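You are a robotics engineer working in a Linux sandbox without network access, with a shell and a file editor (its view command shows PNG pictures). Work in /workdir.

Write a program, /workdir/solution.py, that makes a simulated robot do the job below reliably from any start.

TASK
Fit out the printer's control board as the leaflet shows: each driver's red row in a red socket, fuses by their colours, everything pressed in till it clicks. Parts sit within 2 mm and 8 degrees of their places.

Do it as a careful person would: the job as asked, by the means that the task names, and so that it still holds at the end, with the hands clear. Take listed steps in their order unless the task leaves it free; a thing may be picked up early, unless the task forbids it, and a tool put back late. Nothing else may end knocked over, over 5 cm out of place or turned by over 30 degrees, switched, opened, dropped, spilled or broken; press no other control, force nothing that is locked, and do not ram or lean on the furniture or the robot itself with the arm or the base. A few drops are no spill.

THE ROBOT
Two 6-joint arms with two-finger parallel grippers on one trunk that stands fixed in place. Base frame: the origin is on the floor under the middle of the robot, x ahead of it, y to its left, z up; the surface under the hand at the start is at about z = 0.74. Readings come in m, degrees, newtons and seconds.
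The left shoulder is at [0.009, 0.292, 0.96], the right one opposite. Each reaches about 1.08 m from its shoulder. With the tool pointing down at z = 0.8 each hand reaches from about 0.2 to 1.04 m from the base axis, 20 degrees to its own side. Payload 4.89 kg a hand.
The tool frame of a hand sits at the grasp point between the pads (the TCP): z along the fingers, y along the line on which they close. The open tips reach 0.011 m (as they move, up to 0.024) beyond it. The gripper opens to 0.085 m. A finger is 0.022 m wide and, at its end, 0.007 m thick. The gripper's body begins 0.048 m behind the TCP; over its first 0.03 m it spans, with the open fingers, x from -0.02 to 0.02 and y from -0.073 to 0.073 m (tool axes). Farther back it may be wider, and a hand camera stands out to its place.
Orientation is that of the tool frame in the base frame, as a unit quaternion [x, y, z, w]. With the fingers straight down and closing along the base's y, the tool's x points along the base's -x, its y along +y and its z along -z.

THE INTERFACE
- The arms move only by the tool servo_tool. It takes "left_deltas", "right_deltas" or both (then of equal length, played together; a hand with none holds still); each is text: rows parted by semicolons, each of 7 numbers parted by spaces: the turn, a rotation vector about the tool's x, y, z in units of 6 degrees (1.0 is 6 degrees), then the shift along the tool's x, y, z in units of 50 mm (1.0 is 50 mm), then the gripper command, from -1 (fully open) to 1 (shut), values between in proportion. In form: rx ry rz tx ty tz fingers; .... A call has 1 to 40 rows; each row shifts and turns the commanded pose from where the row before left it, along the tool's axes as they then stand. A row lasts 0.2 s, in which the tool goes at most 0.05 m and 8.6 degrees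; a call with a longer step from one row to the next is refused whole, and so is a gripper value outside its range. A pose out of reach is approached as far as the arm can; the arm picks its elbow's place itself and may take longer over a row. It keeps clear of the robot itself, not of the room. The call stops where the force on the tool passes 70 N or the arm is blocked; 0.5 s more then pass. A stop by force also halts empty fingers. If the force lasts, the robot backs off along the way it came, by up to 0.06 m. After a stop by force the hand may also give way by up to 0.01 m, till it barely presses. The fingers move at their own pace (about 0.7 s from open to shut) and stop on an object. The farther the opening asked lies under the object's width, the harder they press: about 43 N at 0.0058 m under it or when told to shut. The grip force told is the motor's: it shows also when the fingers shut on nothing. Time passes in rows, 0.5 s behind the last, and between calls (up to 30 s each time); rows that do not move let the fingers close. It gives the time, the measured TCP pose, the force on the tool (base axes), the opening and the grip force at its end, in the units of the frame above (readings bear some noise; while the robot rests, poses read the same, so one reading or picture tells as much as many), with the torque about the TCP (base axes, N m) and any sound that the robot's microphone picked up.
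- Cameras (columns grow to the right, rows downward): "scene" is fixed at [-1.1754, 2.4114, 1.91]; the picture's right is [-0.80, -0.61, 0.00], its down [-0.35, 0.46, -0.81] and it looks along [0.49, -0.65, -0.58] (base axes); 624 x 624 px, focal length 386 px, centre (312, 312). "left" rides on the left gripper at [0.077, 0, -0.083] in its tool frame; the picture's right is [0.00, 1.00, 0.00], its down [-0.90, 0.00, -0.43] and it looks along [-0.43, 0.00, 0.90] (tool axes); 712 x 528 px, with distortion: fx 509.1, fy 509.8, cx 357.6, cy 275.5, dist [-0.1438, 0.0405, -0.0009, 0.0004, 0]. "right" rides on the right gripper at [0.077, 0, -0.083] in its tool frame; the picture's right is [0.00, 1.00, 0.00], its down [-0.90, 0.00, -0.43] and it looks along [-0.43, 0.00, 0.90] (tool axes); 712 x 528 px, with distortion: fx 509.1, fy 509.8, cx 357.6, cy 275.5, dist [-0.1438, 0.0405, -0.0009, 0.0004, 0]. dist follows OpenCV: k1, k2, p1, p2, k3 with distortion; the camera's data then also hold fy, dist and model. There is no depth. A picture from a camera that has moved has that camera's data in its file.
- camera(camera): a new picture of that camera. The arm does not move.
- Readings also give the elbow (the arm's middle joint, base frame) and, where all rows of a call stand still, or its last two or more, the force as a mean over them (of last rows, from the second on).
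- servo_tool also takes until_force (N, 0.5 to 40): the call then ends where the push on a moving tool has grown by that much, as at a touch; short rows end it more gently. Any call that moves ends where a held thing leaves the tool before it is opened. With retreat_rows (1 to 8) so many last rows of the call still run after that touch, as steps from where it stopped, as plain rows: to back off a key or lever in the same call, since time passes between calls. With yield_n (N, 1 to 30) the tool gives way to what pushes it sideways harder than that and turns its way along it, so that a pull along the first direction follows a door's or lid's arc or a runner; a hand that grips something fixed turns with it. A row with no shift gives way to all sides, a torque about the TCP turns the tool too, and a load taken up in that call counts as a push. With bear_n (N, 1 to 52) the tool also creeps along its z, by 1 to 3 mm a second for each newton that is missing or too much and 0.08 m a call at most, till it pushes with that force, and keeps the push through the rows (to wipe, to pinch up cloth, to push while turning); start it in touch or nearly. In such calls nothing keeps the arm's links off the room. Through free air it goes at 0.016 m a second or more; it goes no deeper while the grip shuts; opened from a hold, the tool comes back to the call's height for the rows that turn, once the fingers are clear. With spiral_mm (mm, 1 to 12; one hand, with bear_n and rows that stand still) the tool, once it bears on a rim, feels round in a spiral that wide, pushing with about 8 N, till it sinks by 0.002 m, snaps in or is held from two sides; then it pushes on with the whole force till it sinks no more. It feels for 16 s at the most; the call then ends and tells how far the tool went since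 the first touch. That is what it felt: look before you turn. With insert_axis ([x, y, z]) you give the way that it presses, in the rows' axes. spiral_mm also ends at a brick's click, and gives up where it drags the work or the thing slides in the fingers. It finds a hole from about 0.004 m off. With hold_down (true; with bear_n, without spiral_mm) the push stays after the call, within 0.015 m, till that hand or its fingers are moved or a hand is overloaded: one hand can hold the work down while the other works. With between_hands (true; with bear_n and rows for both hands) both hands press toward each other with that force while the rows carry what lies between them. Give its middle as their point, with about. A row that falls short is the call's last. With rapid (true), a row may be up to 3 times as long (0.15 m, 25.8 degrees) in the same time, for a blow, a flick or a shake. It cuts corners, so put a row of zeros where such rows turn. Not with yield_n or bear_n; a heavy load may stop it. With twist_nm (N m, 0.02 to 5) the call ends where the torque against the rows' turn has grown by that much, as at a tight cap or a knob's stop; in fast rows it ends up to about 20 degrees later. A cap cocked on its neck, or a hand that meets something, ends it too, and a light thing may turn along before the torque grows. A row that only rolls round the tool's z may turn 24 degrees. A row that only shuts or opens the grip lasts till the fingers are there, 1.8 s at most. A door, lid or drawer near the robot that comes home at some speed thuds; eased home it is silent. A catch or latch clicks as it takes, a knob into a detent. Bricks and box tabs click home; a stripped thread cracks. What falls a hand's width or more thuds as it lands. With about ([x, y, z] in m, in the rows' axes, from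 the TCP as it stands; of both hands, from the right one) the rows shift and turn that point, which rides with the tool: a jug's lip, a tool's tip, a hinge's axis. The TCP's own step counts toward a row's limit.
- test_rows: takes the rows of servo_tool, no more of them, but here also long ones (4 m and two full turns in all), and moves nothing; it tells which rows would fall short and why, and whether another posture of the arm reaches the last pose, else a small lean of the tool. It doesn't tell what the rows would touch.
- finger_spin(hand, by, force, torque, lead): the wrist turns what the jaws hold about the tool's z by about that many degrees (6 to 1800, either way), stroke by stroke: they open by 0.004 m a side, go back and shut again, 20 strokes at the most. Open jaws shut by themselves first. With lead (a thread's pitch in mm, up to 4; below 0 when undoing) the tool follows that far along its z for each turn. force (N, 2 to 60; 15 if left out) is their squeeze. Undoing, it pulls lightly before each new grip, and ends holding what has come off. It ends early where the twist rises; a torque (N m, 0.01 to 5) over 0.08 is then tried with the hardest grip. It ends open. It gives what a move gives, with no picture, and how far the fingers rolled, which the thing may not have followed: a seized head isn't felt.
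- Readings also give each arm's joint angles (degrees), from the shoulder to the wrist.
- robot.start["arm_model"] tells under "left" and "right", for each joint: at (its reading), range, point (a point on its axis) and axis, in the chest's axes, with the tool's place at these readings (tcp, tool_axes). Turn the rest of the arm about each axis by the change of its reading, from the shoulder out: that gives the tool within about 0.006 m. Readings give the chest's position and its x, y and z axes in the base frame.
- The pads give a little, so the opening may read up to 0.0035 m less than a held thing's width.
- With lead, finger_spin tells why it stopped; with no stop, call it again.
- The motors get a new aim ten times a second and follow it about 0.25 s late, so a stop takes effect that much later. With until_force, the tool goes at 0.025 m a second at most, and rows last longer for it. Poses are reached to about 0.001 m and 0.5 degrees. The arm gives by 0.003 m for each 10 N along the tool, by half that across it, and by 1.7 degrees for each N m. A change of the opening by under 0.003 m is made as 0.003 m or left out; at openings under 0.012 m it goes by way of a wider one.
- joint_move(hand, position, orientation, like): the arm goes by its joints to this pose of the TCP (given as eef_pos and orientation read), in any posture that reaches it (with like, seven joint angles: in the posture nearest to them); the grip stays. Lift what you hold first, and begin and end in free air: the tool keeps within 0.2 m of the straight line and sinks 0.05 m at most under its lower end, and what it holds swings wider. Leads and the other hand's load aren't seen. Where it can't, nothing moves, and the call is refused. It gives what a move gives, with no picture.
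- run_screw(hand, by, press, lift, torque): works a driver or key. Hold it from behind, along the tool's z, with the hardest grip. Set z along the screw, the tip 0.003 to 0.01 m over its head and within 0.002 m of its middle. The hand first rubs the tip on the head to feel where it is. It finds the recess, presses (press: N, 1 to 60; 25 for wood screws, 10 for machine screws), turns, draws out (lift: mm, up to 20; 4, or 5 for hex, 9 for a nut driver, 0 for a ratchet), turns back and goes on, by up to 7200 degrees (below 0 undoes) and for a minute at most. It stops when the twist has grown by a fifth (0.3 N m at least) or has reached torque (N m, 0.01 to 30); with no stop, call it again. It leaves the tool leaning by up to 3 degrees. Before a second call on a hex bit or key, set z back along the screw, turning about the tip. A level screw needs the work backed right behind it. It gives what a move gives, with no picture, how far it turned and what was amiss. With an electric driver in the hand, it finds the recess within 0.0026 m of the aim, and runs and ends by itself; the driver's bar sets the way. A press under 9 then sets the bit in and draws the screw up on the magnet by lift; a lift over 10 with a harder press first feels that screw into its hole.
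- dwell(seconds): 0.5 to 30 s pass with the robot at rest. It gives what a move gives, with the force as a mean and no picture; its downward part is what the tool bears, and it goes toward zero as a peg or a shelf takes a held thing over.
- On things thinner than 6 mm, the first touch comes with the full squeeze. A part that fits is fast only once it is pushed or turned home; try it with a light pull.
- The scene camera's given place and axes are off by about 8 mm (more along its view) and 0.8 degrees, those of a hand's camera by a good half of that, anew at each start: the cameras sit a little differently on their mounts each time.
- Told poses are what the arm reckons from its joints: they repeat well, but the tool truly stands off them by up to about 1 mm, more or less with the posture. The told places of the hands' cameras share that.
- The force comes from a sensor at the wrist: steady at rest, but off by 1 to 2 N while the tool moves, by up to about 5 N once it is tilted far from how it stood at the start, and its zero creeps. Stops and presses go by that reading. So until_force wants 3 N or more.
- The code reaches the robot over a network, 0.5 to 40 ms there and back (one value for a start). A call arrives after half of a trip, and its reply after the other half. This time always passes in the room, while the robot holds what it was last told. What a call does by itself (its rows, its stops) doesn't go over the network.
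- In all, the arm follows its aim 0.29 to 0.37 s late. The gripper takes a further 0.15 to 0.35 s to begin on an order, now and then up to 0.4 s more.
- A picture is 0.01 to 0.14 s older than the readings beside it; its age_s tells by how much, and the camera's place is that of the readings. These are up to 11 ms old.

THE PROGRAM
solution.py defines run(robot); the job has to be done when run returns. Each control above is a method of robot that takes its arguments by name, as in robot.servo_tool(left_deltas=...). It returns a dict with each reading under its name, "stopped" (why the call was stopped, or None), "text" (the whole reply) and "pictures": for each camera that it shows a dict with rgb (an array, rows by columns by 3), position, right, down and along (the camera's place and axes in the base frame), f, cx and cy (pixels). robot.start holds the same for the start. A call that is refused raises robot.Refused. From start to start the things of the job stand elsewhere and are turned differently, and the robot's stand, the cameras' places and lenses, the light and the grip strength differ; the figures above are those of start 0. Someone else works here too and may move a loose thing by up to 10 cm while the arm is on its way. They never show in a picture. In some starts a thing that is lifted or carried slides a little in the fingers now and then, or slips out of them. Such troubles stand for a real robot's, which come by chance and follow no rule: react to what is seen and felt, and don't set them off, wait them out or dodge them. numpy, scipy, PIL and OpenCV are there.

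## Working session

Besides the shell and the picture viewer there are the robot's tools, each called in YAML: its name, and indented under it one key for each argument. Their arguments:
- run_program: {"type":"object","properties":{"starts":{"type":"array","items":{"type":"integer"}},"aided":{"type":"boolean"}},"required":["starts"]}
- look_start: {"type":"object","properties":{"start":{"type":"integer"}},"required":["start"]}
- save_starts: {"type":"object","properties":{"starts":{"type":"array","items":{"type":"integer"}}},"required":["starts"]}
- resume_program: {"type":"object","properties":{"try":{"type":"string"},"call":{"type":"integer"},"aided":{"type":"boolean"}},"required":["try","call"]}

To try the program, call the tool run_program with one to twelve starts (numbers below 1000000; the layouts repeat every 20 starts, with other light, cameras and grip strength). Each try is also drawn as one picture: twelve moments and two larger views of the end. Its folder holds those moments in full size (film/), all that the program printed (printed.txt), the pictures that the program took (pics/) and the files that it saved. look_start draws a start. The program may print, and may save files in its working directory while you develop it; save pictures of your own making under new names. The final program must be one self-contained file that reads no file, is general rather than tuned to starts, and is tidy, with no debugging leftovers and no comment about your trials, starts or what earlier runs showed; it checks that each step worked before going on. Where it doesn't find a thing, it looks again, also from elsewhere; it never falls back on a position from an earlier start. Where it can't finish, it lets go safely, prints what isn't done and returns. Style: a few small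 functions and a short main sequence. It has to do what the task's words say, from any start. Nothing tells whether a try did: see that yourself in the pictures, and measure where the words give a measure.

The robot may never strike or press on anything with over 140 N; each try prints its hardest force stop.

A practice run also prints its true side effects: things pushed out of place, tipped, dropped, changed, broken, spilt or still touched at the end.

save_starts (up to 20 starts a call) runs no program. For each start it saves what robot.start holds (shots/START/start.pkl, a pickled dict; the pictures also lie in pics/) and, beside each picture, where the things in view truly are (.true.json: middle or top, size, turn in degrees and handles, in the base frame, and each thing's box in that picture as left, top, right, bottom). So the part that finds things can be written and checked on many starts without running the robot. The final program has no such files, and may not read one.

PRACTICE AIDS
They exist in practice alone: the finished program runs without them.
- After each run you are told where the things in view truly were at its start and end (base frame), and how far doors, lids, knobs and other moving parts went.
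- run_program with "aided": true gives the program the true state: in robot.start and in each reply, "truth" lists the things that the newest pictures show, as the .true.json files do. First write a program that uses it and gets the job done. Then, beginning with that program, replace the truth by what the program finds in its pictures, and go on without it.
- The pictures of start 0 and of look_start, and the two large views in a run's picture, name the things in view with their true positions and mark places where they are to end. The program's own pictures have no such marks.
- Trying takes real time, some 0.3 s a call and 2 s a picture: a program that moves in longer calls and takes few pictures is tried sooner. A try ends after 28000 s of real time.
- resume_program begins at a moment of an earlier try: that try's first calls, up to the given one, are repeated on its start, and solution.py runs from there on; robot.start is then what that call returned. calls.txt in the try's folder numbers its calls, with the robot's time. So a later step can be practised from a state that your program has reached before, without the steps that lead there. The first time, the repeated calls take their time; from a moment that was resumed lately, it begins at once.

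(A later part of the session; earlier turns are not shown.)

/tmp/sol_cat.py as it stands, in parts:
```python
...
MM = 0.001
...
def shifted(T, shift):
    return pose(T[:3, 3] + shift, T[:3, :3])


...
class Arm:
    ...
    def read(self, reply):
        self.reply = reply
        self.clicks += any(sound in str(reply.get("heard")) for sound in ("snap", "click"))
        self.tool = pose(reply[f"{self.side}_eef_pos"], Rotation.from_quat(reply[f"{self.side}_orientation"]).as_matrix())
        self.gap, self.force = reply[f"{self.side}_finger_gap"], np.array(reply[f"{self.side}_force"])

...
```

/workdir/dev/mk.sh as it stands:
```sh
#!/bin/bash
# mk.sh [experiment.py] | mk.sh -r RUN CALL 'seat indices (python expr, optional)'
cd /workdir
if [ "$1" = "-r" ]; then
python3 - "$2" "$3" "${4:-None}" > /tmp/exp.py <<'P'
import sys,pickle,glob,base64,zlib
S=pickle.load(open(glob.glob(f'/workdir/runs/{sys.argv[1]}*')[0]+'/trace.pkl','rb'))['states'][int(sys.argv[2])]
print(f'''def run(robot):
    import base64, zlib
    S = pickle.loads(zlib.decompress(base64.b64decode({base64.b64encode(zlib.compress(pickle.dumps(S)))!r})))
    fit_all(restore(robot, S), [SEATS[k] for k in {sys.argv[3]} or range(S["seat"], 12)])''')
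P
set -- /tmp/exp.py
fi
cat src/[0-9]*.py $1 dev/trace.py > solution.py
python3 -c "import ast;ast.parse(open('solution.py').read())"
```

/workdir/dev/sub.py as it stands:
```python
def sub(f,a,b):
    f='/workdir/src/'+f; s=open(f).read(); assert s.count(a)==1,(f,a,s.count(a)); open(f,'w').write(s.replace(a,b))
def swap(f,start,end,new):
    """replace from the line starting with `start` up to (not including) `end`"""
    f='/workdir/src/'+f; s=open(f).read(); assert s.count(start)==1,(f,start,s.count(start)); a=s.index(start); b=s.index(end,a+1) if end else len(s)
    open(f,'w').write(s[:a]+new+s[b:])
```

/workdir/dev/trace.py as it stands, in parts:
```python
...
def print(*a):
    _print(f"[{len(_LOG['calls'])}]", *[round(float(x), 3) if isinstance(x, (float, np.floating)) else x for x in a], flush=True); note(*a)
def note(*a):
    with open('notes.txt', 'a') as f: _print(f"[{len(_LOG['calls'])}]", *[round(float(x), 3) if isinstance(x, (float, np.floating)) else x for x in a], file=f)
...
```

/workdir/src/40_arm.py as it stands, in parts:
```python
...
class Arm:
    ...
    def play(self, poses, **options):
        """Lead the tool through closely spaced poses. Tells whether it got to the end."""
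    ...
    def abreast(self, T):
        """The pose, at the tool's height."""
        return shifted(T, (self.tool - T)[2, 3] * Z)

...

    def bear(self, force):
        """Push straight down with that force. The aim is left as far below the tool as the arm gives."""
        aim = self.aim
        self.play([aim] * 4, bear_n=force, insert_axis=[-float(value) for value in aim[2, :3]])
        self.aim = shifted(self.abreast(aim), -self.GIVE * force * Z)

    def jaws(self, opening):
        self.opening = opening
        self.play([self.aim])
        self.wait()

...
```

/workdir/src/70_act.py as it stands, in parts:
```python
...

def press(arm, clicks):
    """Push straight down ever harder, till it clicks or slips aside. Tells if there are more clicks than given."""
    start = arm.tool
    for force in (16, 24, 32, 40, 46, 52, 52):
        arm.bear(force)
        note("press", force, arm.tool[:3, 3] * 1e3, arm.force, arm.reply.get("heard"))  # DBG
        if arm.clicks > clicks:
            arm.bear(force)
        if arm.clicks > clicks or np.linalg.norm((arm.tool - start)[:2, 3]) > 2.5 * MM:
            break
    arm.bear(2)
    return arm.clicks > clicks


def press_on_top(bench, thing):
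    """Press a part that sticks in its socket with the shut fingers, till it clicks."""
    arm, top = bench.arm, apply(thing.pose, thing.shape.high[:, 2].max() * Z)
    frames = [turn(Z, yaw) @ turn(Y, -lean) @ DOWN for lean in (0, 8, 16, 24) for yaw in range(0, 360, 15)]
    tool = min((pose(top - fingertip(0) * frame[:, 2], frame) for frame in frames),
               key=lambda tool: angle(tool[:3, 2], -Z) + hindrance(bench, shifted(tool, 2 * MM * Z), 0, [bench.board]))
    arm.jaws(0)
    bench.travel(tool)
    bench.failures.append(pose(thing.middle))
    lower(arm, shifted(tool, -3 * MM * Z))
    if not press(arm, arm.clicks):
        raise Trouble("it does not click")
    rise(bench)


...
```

run_program:
  starts: [0,7,9,11]
  aided: true

```text
start 0: the program ran to its end; ended at 1767 s after 772 calls; force stops 0; side effects: none; picture: runs/026_start0/film.png
truly, at the start (base frame, m): control unit middle [0.875, -0.177, 0.786], turned -94.0 degrees; stepper driver middle [0.713, -0.037, 0.747], turned 156.0 degrees; stepper driver middle [0.707, 0.043, 0.747], turned 89.0 degrees; stepper driver middle [0.778, -0.039, 0.747], turned -31.0 degrees; stepper driver middle [0.929, 0.033, 0.747], turned -46.0 degrees; stepper driver middle [0.751, 0.007, 0.747], turned -98.0 degrees; red fuse middle [0.939, -0.335, 0.742], turned -55.0 degrees; blue fuse middle [0.699, -0.391, 0.742], turned 91.0 degrees; yellow fuse middle [0.877, -0.451, 0.742], turned -150.0 degrees; relay middle [0.76, -0.448, 0.748], turned 125.0 degrees; terminal plug middle [0.704, -0.264, 0.746], turned 123.0 degrees; terminal plug middle [0.643, -0.378, 0.746], turned -7.0 degrees; fan mount middle [0.681, -0.164, 0.747], turned 35.0 degrees; fuse rack middle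 [0.802, -0.32, 0.745], turned -90.0 degrees; red tape gun middle [0.816, 0.209, 0.769], turned 10.0 degrees
truly, at the end (base frame, m): control unit middle [0.875, -0.176, 0.786], turned -94.0 degrees; stepper driver middle [0.897, -0.15, 0.807], turned -94.0 degrees; stepper driver middle [0.898, -0.122, 0.807], turned -94.0 degrees; stepper driver middle [0.893, -0.206, 0.807], turned -94.0 degrees; stepper driver middle [0.891, -0.234, 0.807], turned -94.0 degrees; stepper driver middle [0.895, -0.178, 0.807], turned -94.0 degrees; red fuse middle [0.855, -0.101, 0.805], turned 86.0 degrees; blue fuse middle [0.853, -0.127, 0.805], turned -94.0 degrees; yellow fuse middle [0.852, -0.153, 0.805], turned -94.0 degrees; relay middle [0.847, -0.186, 0.81], turned 86.0 degrees; terminal plug middle [0.838, -0.246, 0.805], turned -94.0 degrees; terminal plug middle [0.84, -0.216, 0.805], turned -94.0 degrees; fan mount middle [0.895, -0.178, 0.833], turned -94.0 degrees; fuse rack middle [0.802, -0.32, 0.745], turned -90.0 degrees; control board leaflet middle [1.083, -0.146, 0.873], turned -92.0 degrees; red tape gun middle [0.816, 0.209, 0.769], turned 10.0 degrees
truly, parts that move: shipping carton left bottom flap turns from 90 (shut) to 0 (open) degrees: 0 at the start, 0 to 0 on the way, 0 at the end; shipping carton front bottom flap turns from 90 (shut) to 0 (open) degrees: 0 at the start, 0 to 0 on the way, 0 at the end; shipping carton back bottom flap turns from 90 (shut) to 0 (open) degrees: 0 at the start, 0 to 0 on the way, 0 at the end; shipping carton back wall turns from 90 (shut) to 0 (open) degrees: 178 at the start, 178 to 178 on the way, 178 at the end; shipping carton back top flap turns from 90 (shut) to 0 (open) degrees: 0 at the start,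 0 to 0 on the way, 0 at the end; shipping carton right bottom flap turns from 90 (shut) to 0 (open) degrees: -0 at the start, -0 to -0 on the way, -0 at the end; shipping carton right wall turns from 90 (shut) to 0 (open) degrees: 2 at the start, 2 to 2 on the way, 2 at the end; shipping carton right top flap turns from 90 (shut) to 0 (open) degrees: -0 at the start, -0 to -0 on the way, -0 at the end
[772] Finished.
[772] cpu 146.596

start 7: the program ran to its end; ended at 1727 s after 790 calls; force stops 0; side effects: none; picture: runs/026_start7/film.png
truly, at the start (base frame, m): control unit middle [0.85, -0.171, 0.786], turned 76.0 degrees; stepper driver middle [0.696, -0.007, 0.747], turned -124.0 degrees; stepper driver middle [0.739, 0.007, 0.747], turned 94.0 degrees; stepper driver middle [0.794, -0.018, 0.747], turned -120.0 degrees; stepper driver middle [0.83, 0.056, 0.747], turned -73.0 degrees; stepper driver middle [0.947, 0.003, 0.747], turned 138.0 degrees; red fuse middle [0.854, -0.404, 0.742], turned -14.0 degrees; blue fuse middle [0.685, -0.339, 0.742], turned 97.0 degrees; yellow fuse middle [0.796, -0.414, 0.742], turned 9.0 degrees; relay middle [0.908, -0.391, 0.748], turned 47.0 degrees; terminal plug middle [0.936, -0.342, 0.746], turned 3.0 degrees; terminal plug middle [0.721, -0.427, 0.746], turned 70.0 degrees; fan mount middle [0.669, -0.174, 0.747], turned -99.0 degrees; red tape gun middle [0.816, 0.209, 0.769], turned 10.0 degrees
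truly, at the end (base frame, m): control unit middle [0.85, -0.171, 0.786], turned 76.0 degrees; stepper driver middle [0.817, -0.22, 0.807], turned 76.0 degrees; stepper driver middle [0.824, -0.193, 0.807], turned 75.0 degrees; stepper driver middle [0.831, -0.166, 0.807], turned 75.0 degrees; stepper driver middle [0.838, -0.139, 0.807], turned 76.0 degrees; stepper driver middle [0.845, -0.112, 0.807], turned 76.0 degrees; red fuse middle [0.856, -0.249, 0.805], turned -104.0 degrees; blue fuse middle [0.863, -0.224, 0.805], turned 76.0 degrees; yellow fuse middle [0.869, -0.199, 0.805], turned 76.0 degrees; relay middle [0.88, -0.166, 0.81], turned 76.0 degrees; terminal plug middle [0.9, -0.109, 0.805], turned 75.0 degrees; terminal plug middle [0.892, -0.138, 0.805], turned 76.0 degrees; fan mount middle [0.831, -0.166, 0.833], turned -104.0 degrees; fuse rack middle [0.802, -0.32, 0.745], turned -90.0 degrees; control board leaflet middle [1.108, -0.098, 0.873], turned -89.0 degrees; red tape gun middle [0.816, 0.209, 0.769], turned 10.0 degrees
truly, parts that move: shipping carton back bottom flap turns from 90 (shut) to 0 (open) degrees: 0 at the start, 0 to 0 on the way, 0 at the end; shipping carton right bottom flap turns from 90 (shut) to 0 (open) degrees: -0 at the start, -0 to -0 on the way, -0 at the end; shipping carton right wall turns from 90 (shut) to 0 (open) degrees: 2 at the start, 2 to 2 on the way, 2 at the end; shipping carton back top flap turns from 90 (shut) to 0 (open) degrees: 0 at the start, 0 to 0 on the way, 0 at the end; shipping carton right top flap turns from 90 (shut) to 0 (open) degrees: -0 at the start, -0 to -0 on the way, -0 at the end
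[790] Finished.
[790] cpu 165.331

start 9: the program ran to its end; ended at 2468 s after 1086 calls; force stops 0; side effects: none; picture: runs/026_start9/film.png
truly, at the start (base frame, m): control unit middle [0.871, -0.145, 0.786], turned 88.0 degrees; stepper driver middle [0.731, -0.167, 0.747], turned -68.0 degrees; stepper driver middle [0.837, 0.01, 0.747], turned 37.0 degrees; stepper driver middle [0.671, -0.098, 0.747], turned -25.0 degrees; stepper driver middle [0.95, 0.068, 0.747], turned 162.0 degrees; stepper driver middle [0.899, 0.027, 0.747], turned 10.0 degrees; red fuse middle [0.743, -0.226, 0.742], turned 137.0 degrees; blue fuse middle [0.736, -0.44, 0.742], turned 142.0 degrees; yellow fuse middle [0.794, -0.298, 0.745], turned 157.0 degrees; relay middle [0.921, -0.304, 0.748], turned -78.0 degrees; terminal plug middle [0.786, -0.485, 0.746], turned -101.0 degrees; terminal plug middle [0.89, -0.412, 0.746], turned -75.0 degrees; fan mount middle [0.667, -0.301, 0.747], turned -93.0 degrees; fuse rack middle [0.802, -0.32, 0.745], turned -90.0 degrees; red tape gun middle [0.816, 0.209, 0.769], turned 10.0 degrees
truly, at the end (base frame, m): control unit middle [0.872, -0.145, 0.786], turned 88.0 degrees; stepper driver middle [0.851, -0.173, 0.807], turned 89.0 degrees; stepper driver middle [0.852, -0.145, 0.807], turned 88.0 degrees; stepper driver middle [0.85, -0.201, 0.807], turned 88.0 degrees; stepper driver middle [0.853, -0.089, 0.807], turned 88.0 degrees; stepper driver middle [0.853, -0.117, 0.807], turned 88.0 degrees; red fuse middle [0.895, -0.22, 0.805], turned 88.0 degrees; blue fuse middle [0.896, -0.194, 0.805], turned 88.0 degrees; yellow fuse middle [0.896, -0.168, 0.805], turned 88.0 degrees; relay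 middle [0.9, -0.134, 0.811], turned 88.0 degrees; terminal plug middle [0.905, -0.104, 0.805], turned 88.0 degrees; terminal plug middle [0.906, -0.075, 0.805], turned 88.0 degrees; fan mount middle [0.852, -0.145, 0.833], turned -92.0 degrees; fuse rack middle [0.802, -0.32, 0.745], turned -90.0 degrees; control board leaflet middle [1.115, -0.213, 0.873], turned -80.0 degrees; red tape gun middle [0.816, 0.209, 0.769], turned 10.0 degrees
truly, parts that move: shipping carton left bottom flap turns from 90 (shut) to 0 (open) degrees: 0 at the start, 0 to 0 on the way, 0 at the end; shipping carton back bottom flap turns from 90 (shut) to 0 (open) degrees: 0 at the start, 0 to 0 on the way, 0 at the end; shipping carton back wall turns from 90 (shut) to 0 (open) degrees: 178 at the start, 178 to 178 on the way, 178 at the end; shipping carton right bottom flap turns from 90 (shut) to 0 (open) degrees: -0 at the start, -0 to -0 on the way, -0 at the end; shipping carton right wall turns from 90 (shut) to 0 (open) degrees: 2 at the start, 2 to 2 on the way, 2 at the end; shipping carton back top flap turns from 90 (shut) to 0 (open) degrees: 0 at the start, 0 to 0 on the way, 0 at the end; shipping carton right top flap turns from 90 (shut) to 0 (open) degrees: -0 at the start, -0 to -0 on the way, -0 at the end
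[76] driver: it is not in the fingers
[570] yellow fuse: the fingers met something above it
[621] yellow fuse: it is not in the fingers
[877] plug: it is not in the fingers
[953] plug: it is not in the fingers
[1086] Finished.
[1086] cpu 329.751

start 11: the program ran to its end; ended at 2008 s after 867 calls; force stops 0; side effects: none; picture: runs/026_start11/film.png
truly, at the start (base frame, m): control unit middle [0.844, -0.185, 0.786], turned -94.0 degrees; stepper driver middle [0.709, -0.046, 0.747], turned 56.0 degrees; stepper driver middle [0.773, 0.019, 0.747], turned -88.0 degrees; stepper driver middle [0.661, -0.1, 0.747], turned -170.0 degrees; stepper driver middle [0.878, 0.041, 0.747], turned -80.0 degrees; stepper driver middle [0.869, -0.021, 0.747], turned 105.0 degrees; red fuse middle [0.882, -0.4, 0.742], turned 121.0 degrees; blue fuse middle [0.7, -0.184, 0.742], turned -101.0 degrees; yellow fuse middle [0.877, -0.337, 0.743], turned 83.0 degrees; terminal plug middle [0.728, -0.457, 0.746], turned -76.0 degrees; terminal plug middle [0.677, -0.224, 0.746], turned 131.0 degrees; fan mount middle [0.91, -0.482, 0.747], turned -18.0 degrees; red tape gun middle [0.816, 0.159, 0.769], turned 10.0 degrees
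truly, at the end (base frame, m): control unit middle [0.844, -0.185, 0.786], turned -94.0 degrees; stepper driver middle [0.866, -0.159, 0.807], turned -94.0 degrees; stepper driver middle [0.864, -0.187, 0.807], turned -94.0 degrees; stepper driver middle [0.868, -0.131, 0.807], turned -94.0 degrees; stepper driver middle [0.86, -0.243, 0.807], turned -94.0 degrees; stepper driver middle [0.862, -0.215, 0.807], turned -94.0 degrees; red fuse middle [0.825, -0.11, 0.805], turned 86.0 degrees; blue fuse middle [0.823, -0.136, 0.805], turned -94.0 degrees; yellow fuse middle [0.821, -0.162, 0.805], turned -94.0 degrees; relay middle [0.817, -0.196, 0.81], turned -94.0 degrees; terminal plug middle [0.807, -0.255, 0.805], turned -94.0 degrees; terminal plug middle [0.809, -0.225, 0.805], turned -94.0 degrees; fan mount middle [0.864, -0.187, 0.833], turned -94.0 degrees; fuse rack middle [0.855, -0.366, 0.745], turned -91.0 degrees; control board leaflet middle [1.119, -0.244, 0.873], turned -89.0 degrees; red tape gun middle [0.816, 0.159, 0.769], turned 10.0 degrees
truly, parts that move: shipping carton left bottom flap turns from 90 (shut) to 0 (open) degrees: 0 at the start, 0 to 0 on the way, 0 at the end; shipping carton right bottom flap turns from 90 (shut) to 0 (open) degrees: -0 at the start, -0 to -0 on the way, -0 at the end; shipping carton right wall turns from 90 (shut) to 0 (open) degrees: 2 at the start, 2 to 2 on the way, 2 at the end; shipping carton back top flap turns from 90 (shut) to 0 (open) degrees: 0 at the start, 0 to 0 on the way, 0 at the end; shipping carton back wall turns from 90 (shut) to 0 (open) degrees: 178 at the start, 178 to 178 on the way, 178 at the end; shipping carton right top flap turns from 90 (shut) to 0 (open) degrees: -0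 at the start, -0 to -0 on the way, -0 at the end; shipping carton back bottom flap turns from 90 (shut) to 0 (open) degrees: 0 at the start, 0 to 0 on the way, 0 at the end
[366] red fuse: it is not in the fingers
[744] plug: it is not in the fingers
[867] Finished.
[867] cpu 236.865
```

```bash
cd /workdir; ls runs/026_start9 | head; awk -F'[][]' '$2>=560 && $2<=660' runs/026_start9/notes.txt | grep -v 'steer\|] part\|] hint\|sight' | cut -c1-190 | head -50
```

```text
calls.txt
film
film.png
notes.txt
pics
printed.txt
solution.py
trace.pkl
[561] refit [ 0.17 -0.68  0.33] 0.571
[567] raw 1.143 yellow fuse [ 794.62 -297.94  745.85] tilt 88.1 xz -1.00 yz 0.00 yaw -22.3 low 3.3
[567] inspect 1.143 yellow fuse [ 794.62 -297.94  742.51] tilt 88.1 xz -1.00 yz 0.00 yaw -22.3 low 0.0 [-2.49  1.6   0.09]
[567] plan 20.38 19.1 1.902 2.0 yellow fuse [ 668.19 -138.45  742.5 ] tilt 88.0 xz -1.00 yz 0.00 yaw -180.0 low 0.0
[570] lower [-1.45  0.63  7.52] [ 0.1 -0.6  0.6] stopped in row 24 (right hand): the force on the tool changed by as much as was 
[570] yellow fuse: the fingers met something above it
[574] board [ 872.55 -145.16  785.92] 88.315 [    0.61 14236.61     0.16  2903.39]
[580] refit [-0.42 -0.48  0.97] 0.556
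[598] rack thing [ 802.78 -320.63  745.  ] tilt 0.0 xz 0.00 yz -0.00 yaw 90.0 low -1.0 [0.42 0.13 0.13 0.12 0.09] [12.67 10.97  9.73  9.16  8.81]
[609] refit [ 0.16  0.05 -0.31] 0.571
[609] == checkpoint yellow fuse
[615] raw 1.16 yellow fuse [ 794.6  -297.91  745.95] tilt 88.1 xz -1.00 yz 0.00 yaw -22.4 low 3.4
[615] inspect 1.16 yellow fuse [ 794.6  -297.91  742.51] tilt 88.1 xz -1.00 yz 0.00 yaw -22.4 low 0.0 [-1.23  1.05  0.12]
[615] plan 34.396 19.132 0.0 0.0 yellow fuse [ 668.13 -138.62  743.51] tilt 88.1 xz -1.00 yz 0.00 yaw -22.4 low 1.0
[617] lower [ 0.69 -0.13  0.82] [ 0.3 -0.7  1.9] None
[619] closed 18.7 19.132 [-1.4 -1.8  3.2] [ 0.49 -0.53  1.22] 48.8
[621] yellow fuse: it is not in the fingers
[625] board [ 872.21 -145.42  785.88] 88.32 [    0.59 16536.25     0.25  4212.86]
[631] refit [ 0.22 -0.25  0.12] 0.57
[649] rack thing [ 802.72 -319.5   745.  ] tilt 0.0 xz -0.00 yz -0.00 yaw 89.7 low -1.0 [0.46 0.13 0.08 0.09 0.12] [12.2  10.    8.11  7.74  7.69]
[659] refit [-0.04  0.03  0.61] 0.555
[659] == checkpoint yellow fuse
```

```bash
cd /workdir; cat > dev/digest.py <<'E'
# one line per try: tries per insertion, press forces, slides, mishaps
import glob,sys,re,pickle
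for d in sorted(sum([glob.glob('runs/'+p) for p in sys.argv[1:]],[])):
    L=open(d+'/notes.txt').read().splitlines(); out=[]; cur=''
    for l in L:
        m=re.match(r'\[(\d+)\] (.*)',l)
        if not m: continue
        n,t=m.groups()
        if t.startswith('closed'): cur+='g'
        elif t.startswith('plan') and float(t.split()[1])>30: cur+='P'
        elif t.startswith('touch'): cur+='t'
        elif t.startswith('has slid'): cur+='S'
        elif t.startswith('stray'): cur+='Y'
        elif t.startswith('press '): f=t.split()[1]; cur=re.sub(r'\d+$','',cur)+f+('|' if 'snap' in t else '')
        elif t.startswith('bear') and 'snap' in t: cur+='!'
        elif re.match(r'(driver|\w+ fuse|relay|plug|fan mount): |Not done|LEANT',t): cur+=f'<{n} {t.split(": ")[-1][:26]}>'
    print(d[5:],cur.replace('|',' '))
E
python3 dev/digest.py '026_*'
```

```text
026_start0 ggt24 ggSt32 ggt24 ggt!16Pgggt32 ggt24 ggt24 ggt40 ggt24 ggt24 ggt24 gt32 
026_start11 ggt24 ggt24 ggt!16gggt32 ggt24 g<366 it is not in the fingers>ggt32 ggt24 ggt32 ggSt32 ggt24 gg<744 it is not in the fingers>Ygt24 gt24 
026_start7 ggt24 ggt32 gggt24 ggtt32 Pgggt24 ggt16 ggt24 ggt32 ggt32 ggt24 ggt32 gt32 
026_start9 gg<76 it is not in the fingers>gt!16ggSt!16gggt32 gggt32 gggt16 ggt32 ggt24 <570 the fingers met something >Pg<621 it is not in the fingers>gggSt32 ggSt52 ggt16 g<877 it is not in the fingers>gg<953 it is not in the fingers>ggt24 gt!16
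```

```bash
cd /workdir; grep -n 'checkpoint relay' runs/026_start9/notes.txt; awk -F'[][]' '$2>=745 && $2<=800' runs/026_start9/notes.txt | grep -v 'steer\|] part\|] hint\|raw\|refit' | cut -c1-175 | head -32
```

```text
353:[731] == checkpoint relay
361:[758] == checkpoint relay
[746] inspect 1.069 relay [ 921.74 -304.38  747.83] tilt 90.0 xz 0.01 yz 1.00 yaw -168.0 low 0.0 [-1.22 -0.98  0.15]
[746] plan 8.755 22.0 0.377 0.0 relay [ 668.43 -134.66  747.75] tilt 90.0 xz 0.00 yz 1.00 yaw -180.0 low 0.0
[749] lower [-0.59 -1.5   0.31] [-0.3 -0.1  0.2] None
[751] closed 22.0 22.0 [-0.1 -0.3  0.4] [-0.59 -1.5   0.41] 48.9
[755] lower [0.22 0.16 4.58] [-0.2 -0.1  0. ] stopped in row 10 (right hand): the force on the tool changed by as much as was 
[758] == checkpoint relay
[764] inspect 1.136 relay [ 668.58 -134.62  747.82] tilt 89.9 xz 0.01 yz 1.00 yaw -179.6 low 0.0 [0.15 0.04 0.07]
[764] plan 3.747 22.0 78.078 12.0 relay [ 899.54 -134.45  810.16] tilt 0.2 xz 0.00 yz -0.00 yaw 88.3 low 54.2
[767] lower [ 0.45 -0.68 -0.75] [ 0.2 -0.5  2.4] None
[769] closed 22.0 22.0 [-0.2 -0.5  2.3] [ 0.35 -0.68 -0.75] 49.4
[773] has slid [-2.14 -0.04  0.  ] 0.167 [0.23 0.4  0.68 0.87]
[773] sight held [-1.77 -0.05 -1.21] [ 0.04  0.15 -0.06] 0.643 board [-0.85 -0.29 -0.73] 793.3 0.06 0.572
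[774] lower [ 0.4  -1.05 -1.32] [-0.5 -0.3  0.4] None
[776] sight held [0.02 0.1  0.03] [0.   0.08 0.05] 0.654 board [-0.13 -0.12  0.17] 793.5 0.003 0.586
[778] lower [ 0.3  0.  10.3] [-0.7 -0.4  0.5] stopped in row 5 (right hand): the force on the tool changed by as much as was a
[778] rim [ 2.44 -0.28 -0.19] [-0.02 -0.06  0.03] [-0.7 -0.4  0.5] 22.0 None [([0.901, -0.132, 0.818], 88.0, 1)]
[781] sight held [-0.05 -0.04 -0.02] [ 0.05  0.   -0.01] 0.63 board [ 0.04  0.26 -0.05] 793.4 -0.005 0.571
[783] lower [0.1 0.3 8.3] [-0.3 -0.6  0.9] stopped in row 4 (right hand): the force on the tool changed by as much as was a
[783] touch [ 0.32 -0.14 -0.25] [-0.   -0.11  0.05] [-0.3 -0.6  0.9] 22.0 None [([0.901, -0.134, 0.817], 88.0, 1)]
[784] bear [ 0.26 -0.2  -0.33] [-0.12 -0.    0.04] [-1.8 -0.9  5.6] 22.0 None [([0.901, -0.134, 0.817], 88.0, 0)]
[785] press 16 [ 892.2 -134.1  837.9] [-6.8 -1.2 15.7] None
[786] press 24 [ 891.6 -134.2  837.4] [-10.2  -3.5  23. ] None
[787] press 32 [ 891.3 -134.2  837.1] [-12.1  -3.9  31.3] None
[788] press 40 [ 891.2 -134.1  836.8] [-14.9  -5.1  39.8] None
[789] press 46 [ 891.4 -134.   836.3] [-16.7  -5.9  45.3] None
[790] press 52 [ 892.8 -134.3  825.6] [-13.6  -6.9  42.6] snap
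[792] pressed [  0.36  -0.98 -12.82] [-0.23 -0.35  0.08] [-1.4  0.   4. ] 22.0 None [([0.9, -0.134, 0.81], 88.0, 2)]
[795] == checkpoint plug
```

```bash
cd /workdir; cat > dev/presses.py <<'E'
import glob,sys,re,collections,numpy as np
D=collections.defaultdict(list); Q=collections.defaultdict(list)
for d in sorted(sum([glob.glob('runs/'+p) for p in sys.argv[1:]],[])):
    if not glob.glob(d+'/notes.txt'): continue
    for l in open(d+'/notes.txt'):
        if '== checkpoint' in l: kind=l.split()[-1]
        m=re.match(r'\[\d+\] press (\d+) \[(.*?)\] \[(.*?)\] (\w+)',l)
        if m:
            F=np.array(m[3].split(),float)
            if m[4]=='snap': D[kind].append(int(m[1]))
            elif int(m[1])==24: Q[kind].append(np.hypot(*F[:2])/F[2])
for k in D: print(k,sorted(collections.Counter(D[k]).items()),'lateral ratio at 24',np.percentile(Q[k] or [0],[0,50,100]).round(2))
E
python3 dev/presses.py '019_*' '02*'
```

```text
driver [(16, 16), (24, 34), (32, 29), (40, 2)] lateral ratio at 24 [0.08 0.24 0.38]
fuse [(16, 3), (24, 11), (32, 12), (40, 2)] lateral ratio at 24 [0.11 0.24 0.47]
relay [(24, 1), (32, 4), (40, 2), (48, 1), (52, 1)] lateral ratio at 24 [0.04 0.21 0.47]
plug [(16, 1), (24, 13), (32, 3)] lateral ratio at 24 [0.09 0.25 0.34]
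mount [(24, 3), (32, 4), (40, 2)] lateral ratio at 24 [0.06 0.2  0.31]
```

```bash
cd /workdir; cat > /tmp/ed.py <<'E'
exec(open('dev/sub.py').read())
swap('40_arm.py','    def bear(','    def jaws','''    def bear(self, force, aside=np.zeros(3)):
        """Push straight down with that force, and shift sideways. The aim is left as far below the tool as the arm gives."""
        aim = shifted(self.aim, aside * (1, 1, 0))
        self.play([aim] * 4, bear_n=force, insert_axis=[-float(value) for value in aim[2, :3]])
        self.aim = shifted(self.abreast(aim), -self.GIVE * force * Z)

''')
swap('70_act.py','def press(','def press_on_top','''def press(arm, clicks):
    """Push down ever harder, till it clicks or slips aside. Tells if there are more clicks than given.

    The bending arm would push sideways too, so it gives way to that.
    """
    start, idle = arm.tool, arm.force
    for force in (16, 24, 32, 40, 46, 52, 52):
        arm.bear(force, (arm.force - idle) * 0.25 * MM)
        note("press", force, arm.tool[:3, 3] * 1e3, arm.force, arm.reply.get("heard"), (arm.aim - arm.tool)[:2, 3] * 1e3)  # DBG
        if arm.clicks > clicks:
            arm.bear(force)
        if arm.clicks > clicks or np.linalg.norm((arm.tool - start)[:2, 3]) > 3 * MM:
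            break
    arm.bear(2, (arm.tool - arm.aim)[:3, 3])
    return arm.clicks > clicks


''')
E
python3 /tmp/ed.py; dev/mk.sh -r 026_start9 758 '[8]'
```

```text
(no output)
```

resume_program:
  try: "026_start9"
  call: 758
  aided: true

```text
start 9: the program ran to its end; ended at 1843 s after 53 calls; force stops 0; side effects: none; picture: runs/027_start9/film.png
truly, at the start (base frame, m): control unit middle [0.871, -0.145, 0.786], turned 88.0 degrees; stepper driver middle [0.731, -0.167, 0.747], turned -68.0 degrees; stepper driver middle [0.837, 0.01, 0.747], turned 37.0 degrees; stepper driver middle [0.671, -0.098, 0.747], turned -25.0 degrees; stepper driver middle [0.95, 0.068, 0.747], turned 162.0 degrees; stepper driver middle [0.899, 0.027, 0.747], turned 10.0 degrees; red fuse middle [0.743, -0.226, 0.742], turned 137.0 degrees; blue fuse middle [0.736, -0.44, 0.742], turned 142.0 degrees; yellow fuse middle [0.794, -0.298, 0.745], turned 157.0 degrees; relay middle [0.921, -0.304, 0.748], turned -78.0 degrees; terminal plug middle [0.786, -0.485, 0.746], turned -101.0 degrees; terminal plug middle [0.89, -0.412, 0.746], turned -75.0 degrees; fan mount middle [0.667, -0.301, 0.747], turned -93.0 degrees; fuse rack middle [0.802, -0.32, 0.745], turned -90.0 degrees; red tape gun middle [0.816, 0.209, 0.769], turned 10.0 degrees
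truly, at the end (base frame, m): control unit middle [0.872, -0.145, 0.786], turned 88.0 degrees; stepper driver middle [0.851, -0.173, 0.807], turned 88.0 degrees; stepper driver middle [0.852, -0.145, 0.807], turned 88.0 degrees; stepper driver middle [0.85, -0.201, 0.807], turned 88.0 degrees; stepper driver middle [0.853, -0.089, 0.807], turned 88.0 degrees; stepper driver middle [0.852, -0.117, 0.807], turned 88.0 degrees; red fuse middle [0.895, -0.22, 0.805], turned 88.0 degrees; blue fuse middle [0.895, -0.194, 0.805], turned 88.0 degrees; yellow fuse middle [0.896, -0.168, 0.805], turned 88.0 degrees; relay middle [0.899, -0.134, 0.81], turned 88.0 degrees; fan mount middle [0.667, -0.301, 0.747], turned -93.0 degrees; fuse rack middle [0.802, -0.32, 0.745], turned -90.0 degrees; control board leaflet middle [1.115, -0.213, 0.873], turned -80.0 degrees; shipping carton left bottom flap middle [0.7, 0.625, 0.748], turned to 0.0 degrees (shut 90.0, open 0.0)
truly, parts that move: shipping carton left bottom flap turns from 90 (shut) to 0 (open) degrees: 0 at the start, 0 to 0 on the way, 0 at the end; shipping carton right bottom flap turns from 90 (shut) to 0 (open) degrees: -0 at the start, -0 to -0 on the way, -0 at the end; shipping carton right wall turns from 90 (shut) to 0 (open) degrees: 2 at the start, 2 to 2 on the way, 2 at the end; shipping carton back top flap turns from 90 (shut) to 0 (open) degrees: 0 at the start, 0 to 0 on the way, 0 at the end
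[53] Finished.
[53] cpu 9.237
```

```bash
cd /workdir && ls && ls runs | tail -20 && grep 'press\|touch\|bear\|rim' runs/027_start9/notes.txt | tail -30; echo ------; grep 'press\|touch\|bear\|rim' runs/026_start9/notes.txt | tail -60 | cut -c1-200
```

```text
bak
dev
notes.txt
pics
runs
shots
solution.py
src
start0
v
023_start37
023_start38
023_start39
024_start11
024_start13
024_start14
024_start17
024_start3
024_start8
025_start1
025_start10
025_start12
025_start15
025_start4
025_start6
026_start0
026_start11
026_start7
026_start9
027_start9
[29] rim [ 3.91 -0.55  0.02] [ 0.07 -0.2  -0.04] [-0.6 -0.1  1.4] 22.0 None [([0.901, -0.13, 0.818], 88.0, 0)]
[36] touch [ 0.14  0.02 -0.48] [0.3  0.1  0.05] [ 0.3 -1.   1.3] 22.0 None [([0.901, -0.134, 0.817], 88.0, 1)]
[37] bear [ 0.24 -0.04 -0.46] [0.19 0.09 0.05] [-1.5 -1.5  5.8] 22.0 None [([0.901, -0.134, 0.817], 88.0, 1)]
[38] press 16 [ 891.9 -134.1  837.2] [-5. -3. 15.] None [-0.3 -0.2]
[39] press 24 [ 891.  -134.   836.5] [-3.7 -1.2 23. ] None [-0.28 -0.67]
[40] press 32 [ 890.7 -134.   836.1] [-7.1 -2.3 31.1] None [-0.53 -0.6 ]
[41] press 40 [ 890.8 -134.4  830. ] [-6.7 -3.5 38.7] snap [-2.03 -0.4 ]
[43] pressed [-0.04  0.92 -7.94] [-0.04 -0.02  0.06] [-0.8 -0.9  3.5] 22.0 None [([0.899, -0.134, 0.81], 88.0, 1)]
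------
[276] bear [ 0.06  0.09 -3.63] [0.07 0.16 0.16] [-3.9 -1.4 14.5] 14.0 None [([0.852, -0.145, 0.808], 88.0, 0)]
[277] press 16 [ 851.8 -143.4  834.2] [-3.9 -1.1 14.7] None
[278] press 24 [ 851.9 -143.4  834. ] [-6.  -1.9 23.1] None
[279] press 32 [ 851.5 -143.1  831.5] [-7.6 -2.6 30.1] snap
[281] pressed [ 0.4   0.36 -6.73] [-0.01  0.08 -0.  ] [ 0.1 -0.3  2.2] 14.0 None [([0.851, -0.145, 0.807], 88.0, 0)]
[345] touch [ 0.8   0.31 -5.27] [-0.11 -0.26  0.  ] [0.1 0.  0.2] 14.0 None [([0.852, -0.117, 0.808], 88.0, 1)]
[346] bear [ 0.8   0.03 -5.47] [-0.28 -0.27  0.  ] [-2.8 -0.9 13.5] 14.0 None [([0.853, -0.117, 0.808], 88.0, 1)]
[347] press 16 [ 852.3 -117.5  832.7] [-2.4  0.3 15.4] None
[348] press 24 [ 852.3 -117.5  832.5] [-4.5 -0.1 24.2] None
[349] press 32 [ 852.1 -117.1  831.1] [-6.1 -0.8 31. ] snap
[351] pressed [ 1.15  0.1  -7.57] [-0.36 -0.35  0.  ] [1.7 2.  1.1] 14.0 None [([0.852, -0.117, 0.807], 88.0, 0)]
[418] touch [ 0.56  0.54 -5.27] [-0.2   0.16 -0.2 ] [-0.1  0.5  0.6] 14.0 None [([0.853, -0.089, 0.808], 88.0, 0)]
[419] bear [ 0.56  0.54 -5.47] [-0.2   0.16 -0.2 ] [-3.5 -0.7 14.1] 14.0 None [([0.853, -0.089, 0.808], 88.0, 0)]
[420] press 16 [853.1 -88.3 831.3] [-3.5 -1.1 14.9] snap
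[422] pressed [ 0.86  0.44 -6.47] [-0.04  0.17 -0.04] [-2.2  1.4  0.5] 14.0 None [([0.853, -0.089, 0.807], 88.0, 0)]
[471] rim [-0.22  3.9  -0.55] [ 0.13 -0.28 -0.21] [ 0.4 -0.2  0.9] 18.7 None [([0.891, -0.221, 0.811], 88.0, 0)]
[480] touch [ 0.68  0.37 -0.42] [ 0.08 -0.27 -0.16] [0.6 0.4 0.5] 18.7 None [([0.894, -0.22, 0.811], 88.0, 0)]
[481] bear [ 0.71  0.47 -0.44] [ 0.32 -0.19 -0.14] [1.  2.1 5.2] 18.7 None [([0.894, -0.22, 0.811], 88.0, 0)]
[482] press 16 [ 894.8 -206.3  831.5] [-1.1  2.3 14.3] None
[483] press 24 [ 894.6 -206.2  830.5] [-4.1  1.7 22.4] None
[484] press 32 [ 894.7 -206.1  826.9] [-6.4  0.6 32.1] snap
[486] pressed [ 0.55  0.14 -6.55] [ 0.41 -0.1  -0.21] [1.2 1.7 2.4] 18.7 None [([0.894, -0.22, 0.805], 88.0, 0)]
[535] rim [-0.22  4.47 -0.44] [ 0.58 -0.09 -0.12] [ 0.2 -0.4  1.1] 18.7 None [([0.891, -0.196, 0.812], 88.0, 1)]
[544] touch [-0.09 -0.48 -1.46] [ 0.   -0.04  0.09] [0.6 0.1 1. ] 18.7 None [([0.896, -0.195, 0.81], 88.0, 4)]
[545] bear [-0.07 -0.45 -1.53] [ 0.17 -0.2   0.1 ] [ 1.5 -0.8  5.7] 18.7 None [([0.896, -0.195, 0.81], 88.0, 4)]
[546] press 16 [ 896.1 -182.3  833.2] [-3.6 -1.  16.1] None
[547] press 24 [ 895.5 -181.8  827.8] [-2.9 -0.2 15.3] snap
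[549] pressed [ 0.37  0.11 -7.01] [ 0.09 -0.28  0.09] [-0.2 -0.6  3.1] 18.7 None [([0.895, -0.195, 0.805], 88.0, 3)]
[715] rim [ 0.33  4.74 -0.35] [-0.1   0.14 -0.24] [ 0.1 -0.4  0.6] 5.3 None [([0.893, -0.168, 0.812], 88.0, 2)]
[722] touch [ 0.71  0.42 -1.2 ] [ 0.3  -0.12  0.27] [ 0. -1.  1.] 5.3 None [([0.897, -0.168, 0.811], 89.0, 1)]
[723] bear [ 0.7   0.51 -1.38] [ 0.07 -0.12  0.27] [-1.3 -1.1  5.3] 5.3 None [([0.897, -0.168, 0.811], 89.0, 2)]
[724] press 16 [ 889.  -168.1  834.9] [-7.1 -1.1 15.3] None
[725] press 24 [ 888.3 -168.1  834.1] [-10.6  -1.7  23. ] None
[726] press 32 [ 888.8 -168.3  828.9] [-11.1  -1.8  29.7] snap
[728] pressed [ 0.19  0.59 -7.88] [ 0.07 -0.13  0.16] [-0.5 -0.2  2.5] 5.3 None [([0.896, -0.168, 0.805], 89.0, 1)]
[778] rim [ 2.44 -0.28 -0.19] [-0.02 -0.06  0.03] [-0.7 -0.4  0.5] 22.0 None [([0.901, -0.132, 0.818], 88.0, 1)]
[783] touch [ 0.32 -0.14 -0.25] [-0.   -0.11  0.05] [-0.3 -0.6  0.9] 22.0 None [([0.901, -0.134, 0.817], 88.0, 1)]
[784] bear [ 0.26 -0.2  -0.33] [-0.12 -0.    0.04] [-1.8 -0.9  5.6] 22.0 None [([0.901, -0.134, 0.817], 88.0, 0)]
[785] press 16 [ 892.2 -134.1  837.9] [-6.8 -1.2 15.7] None
[786] press 24 [ 891.6 -134.2  837.4] [-10.2  -3.5  23. ] None
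[787] press 32 [ 891.3 -134.2  837.1] [-12.1  -3.9  31.3] None
[788] press 40 [ 891.2 -134.1  836.8] [-14.9  -5.1  39.8] None
[789] press 46 [ 891.4 -134.   836.3] [-16.7  -5.9  45.3] None
[790] press 52 [ 892.8 -134.3  825.6] [-13.6  -6.9  42.6] snap
[792] pressed [  0.36  -0.98 -12.82] [-0.23 -0.35  0.08] [-1.4  0.   4. ] 22.0 None [([0.9, -0.134, 0.81], 88.0, 2)]
[841] rim [ 0.75 -4.05 -0.62] [-0.09 -0.14 -0.07] [-0.1 -0.2  0.2] 11.2 None [([0.91, -0.105, 0.813], 88.0, 1)]
[847] touch [ 0.31  0.12 -1.42] [-0.07 -0.18 -0.07] [ 0.  -0.2 -0.1] 11.2 None [([0.905, -0.105, 0.811], 88.0, 1)]
[848] bear [ 0.26  0.07 -1.72] [-0.15 -0.1  -0.07] [-1.1 -0.7  6.1] 11.2 None [([0.905, -0.105, 0.811], 88.0, 1)]
[849] press 16 [ 905.  -103.4  832.3] [-1.  -0.2  9.5] snap
[851] pressed [ 0.63 -0.05 -7.72] [-0.07  0.15 -0.15] [-0.8 -0.4  2.4] 11.2 None [([0.905, -0.104, 0.805], 88.0, 1)]
[1026] rim [ 0.31 -3.65 -0.7 ] [ 0.15 -0.2  -0.  ] [-0.4 -0.4 -0.2] 11.2 None [([0.91, -0.075, 0.813], 88.0, 1)]
[1036] touch [ 0.12  0.44 -1.44] [-0.27  0.09  0.02] [-0.9 -0.3  0.1] 11.2 None [([0.906, -0.075, 0.812], 88.0, 1)]
[1037] bear [ 0.06  0.48 -1.54] [-0.34  0.18 -0.06] [-1.4 -0.4  6.7] 11.2 None [([0.906, -0.075, 0.812], 88.0, 1)]
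[1038] press 16 [906.1 -74.3 839.2] [-5.4 -0.2 14.9] None
[1039] press 24 [906.2 -74.2 833.5] [-6.  -1.5 21.1] snap
[1041] pressed [ 0.66  0.17 -7.94] [-0.26 -0.07  0.02] [-1.9 -0.7  2. ] 11.2 None [([0.906, -0.074, 0.805], 88.0, 0)]
[1073] touch [ 0.74  0.2  -1.12] [ 0.1   0.06 -0.22] [-0.6 -0.1 -0.1] 40.0 None [([0.852, -0.145, 0.839], -92.0, 0)]
[1074] bear [ 1.14  0.51 -7.32] [ 0.1   0.06 -0.06] [-5.3  0.6  6.3] 40.0 snap [([0.852, -0.145, 0.833], -92.0, 0)]
[1075] press 16 [ 851.9 -144.5  853.2] [-7.4  0.4 15.4] None
[1077] pressed [ 1.14  0.51 -7.32] [ 0.1   0.06 -0.06] [-4.2  0.9  1.4] 40.0 None [([0.852, -0.145, 0.833], -92.0, 0)]
```

```bash
cd /workdir; wc -l src/*.py
```

```text
   28 src/00_head.py
  160 src/10_geom.py
  139 src/20_models.py
  291 src/30_vision.py
  147 src/35_table.py
  127 src/40_arm.py
  203 src/50_bench.py
  156 src/60_plan.py
  223 src/70_act.py
  100 src/90_main.py
 1574 total
```

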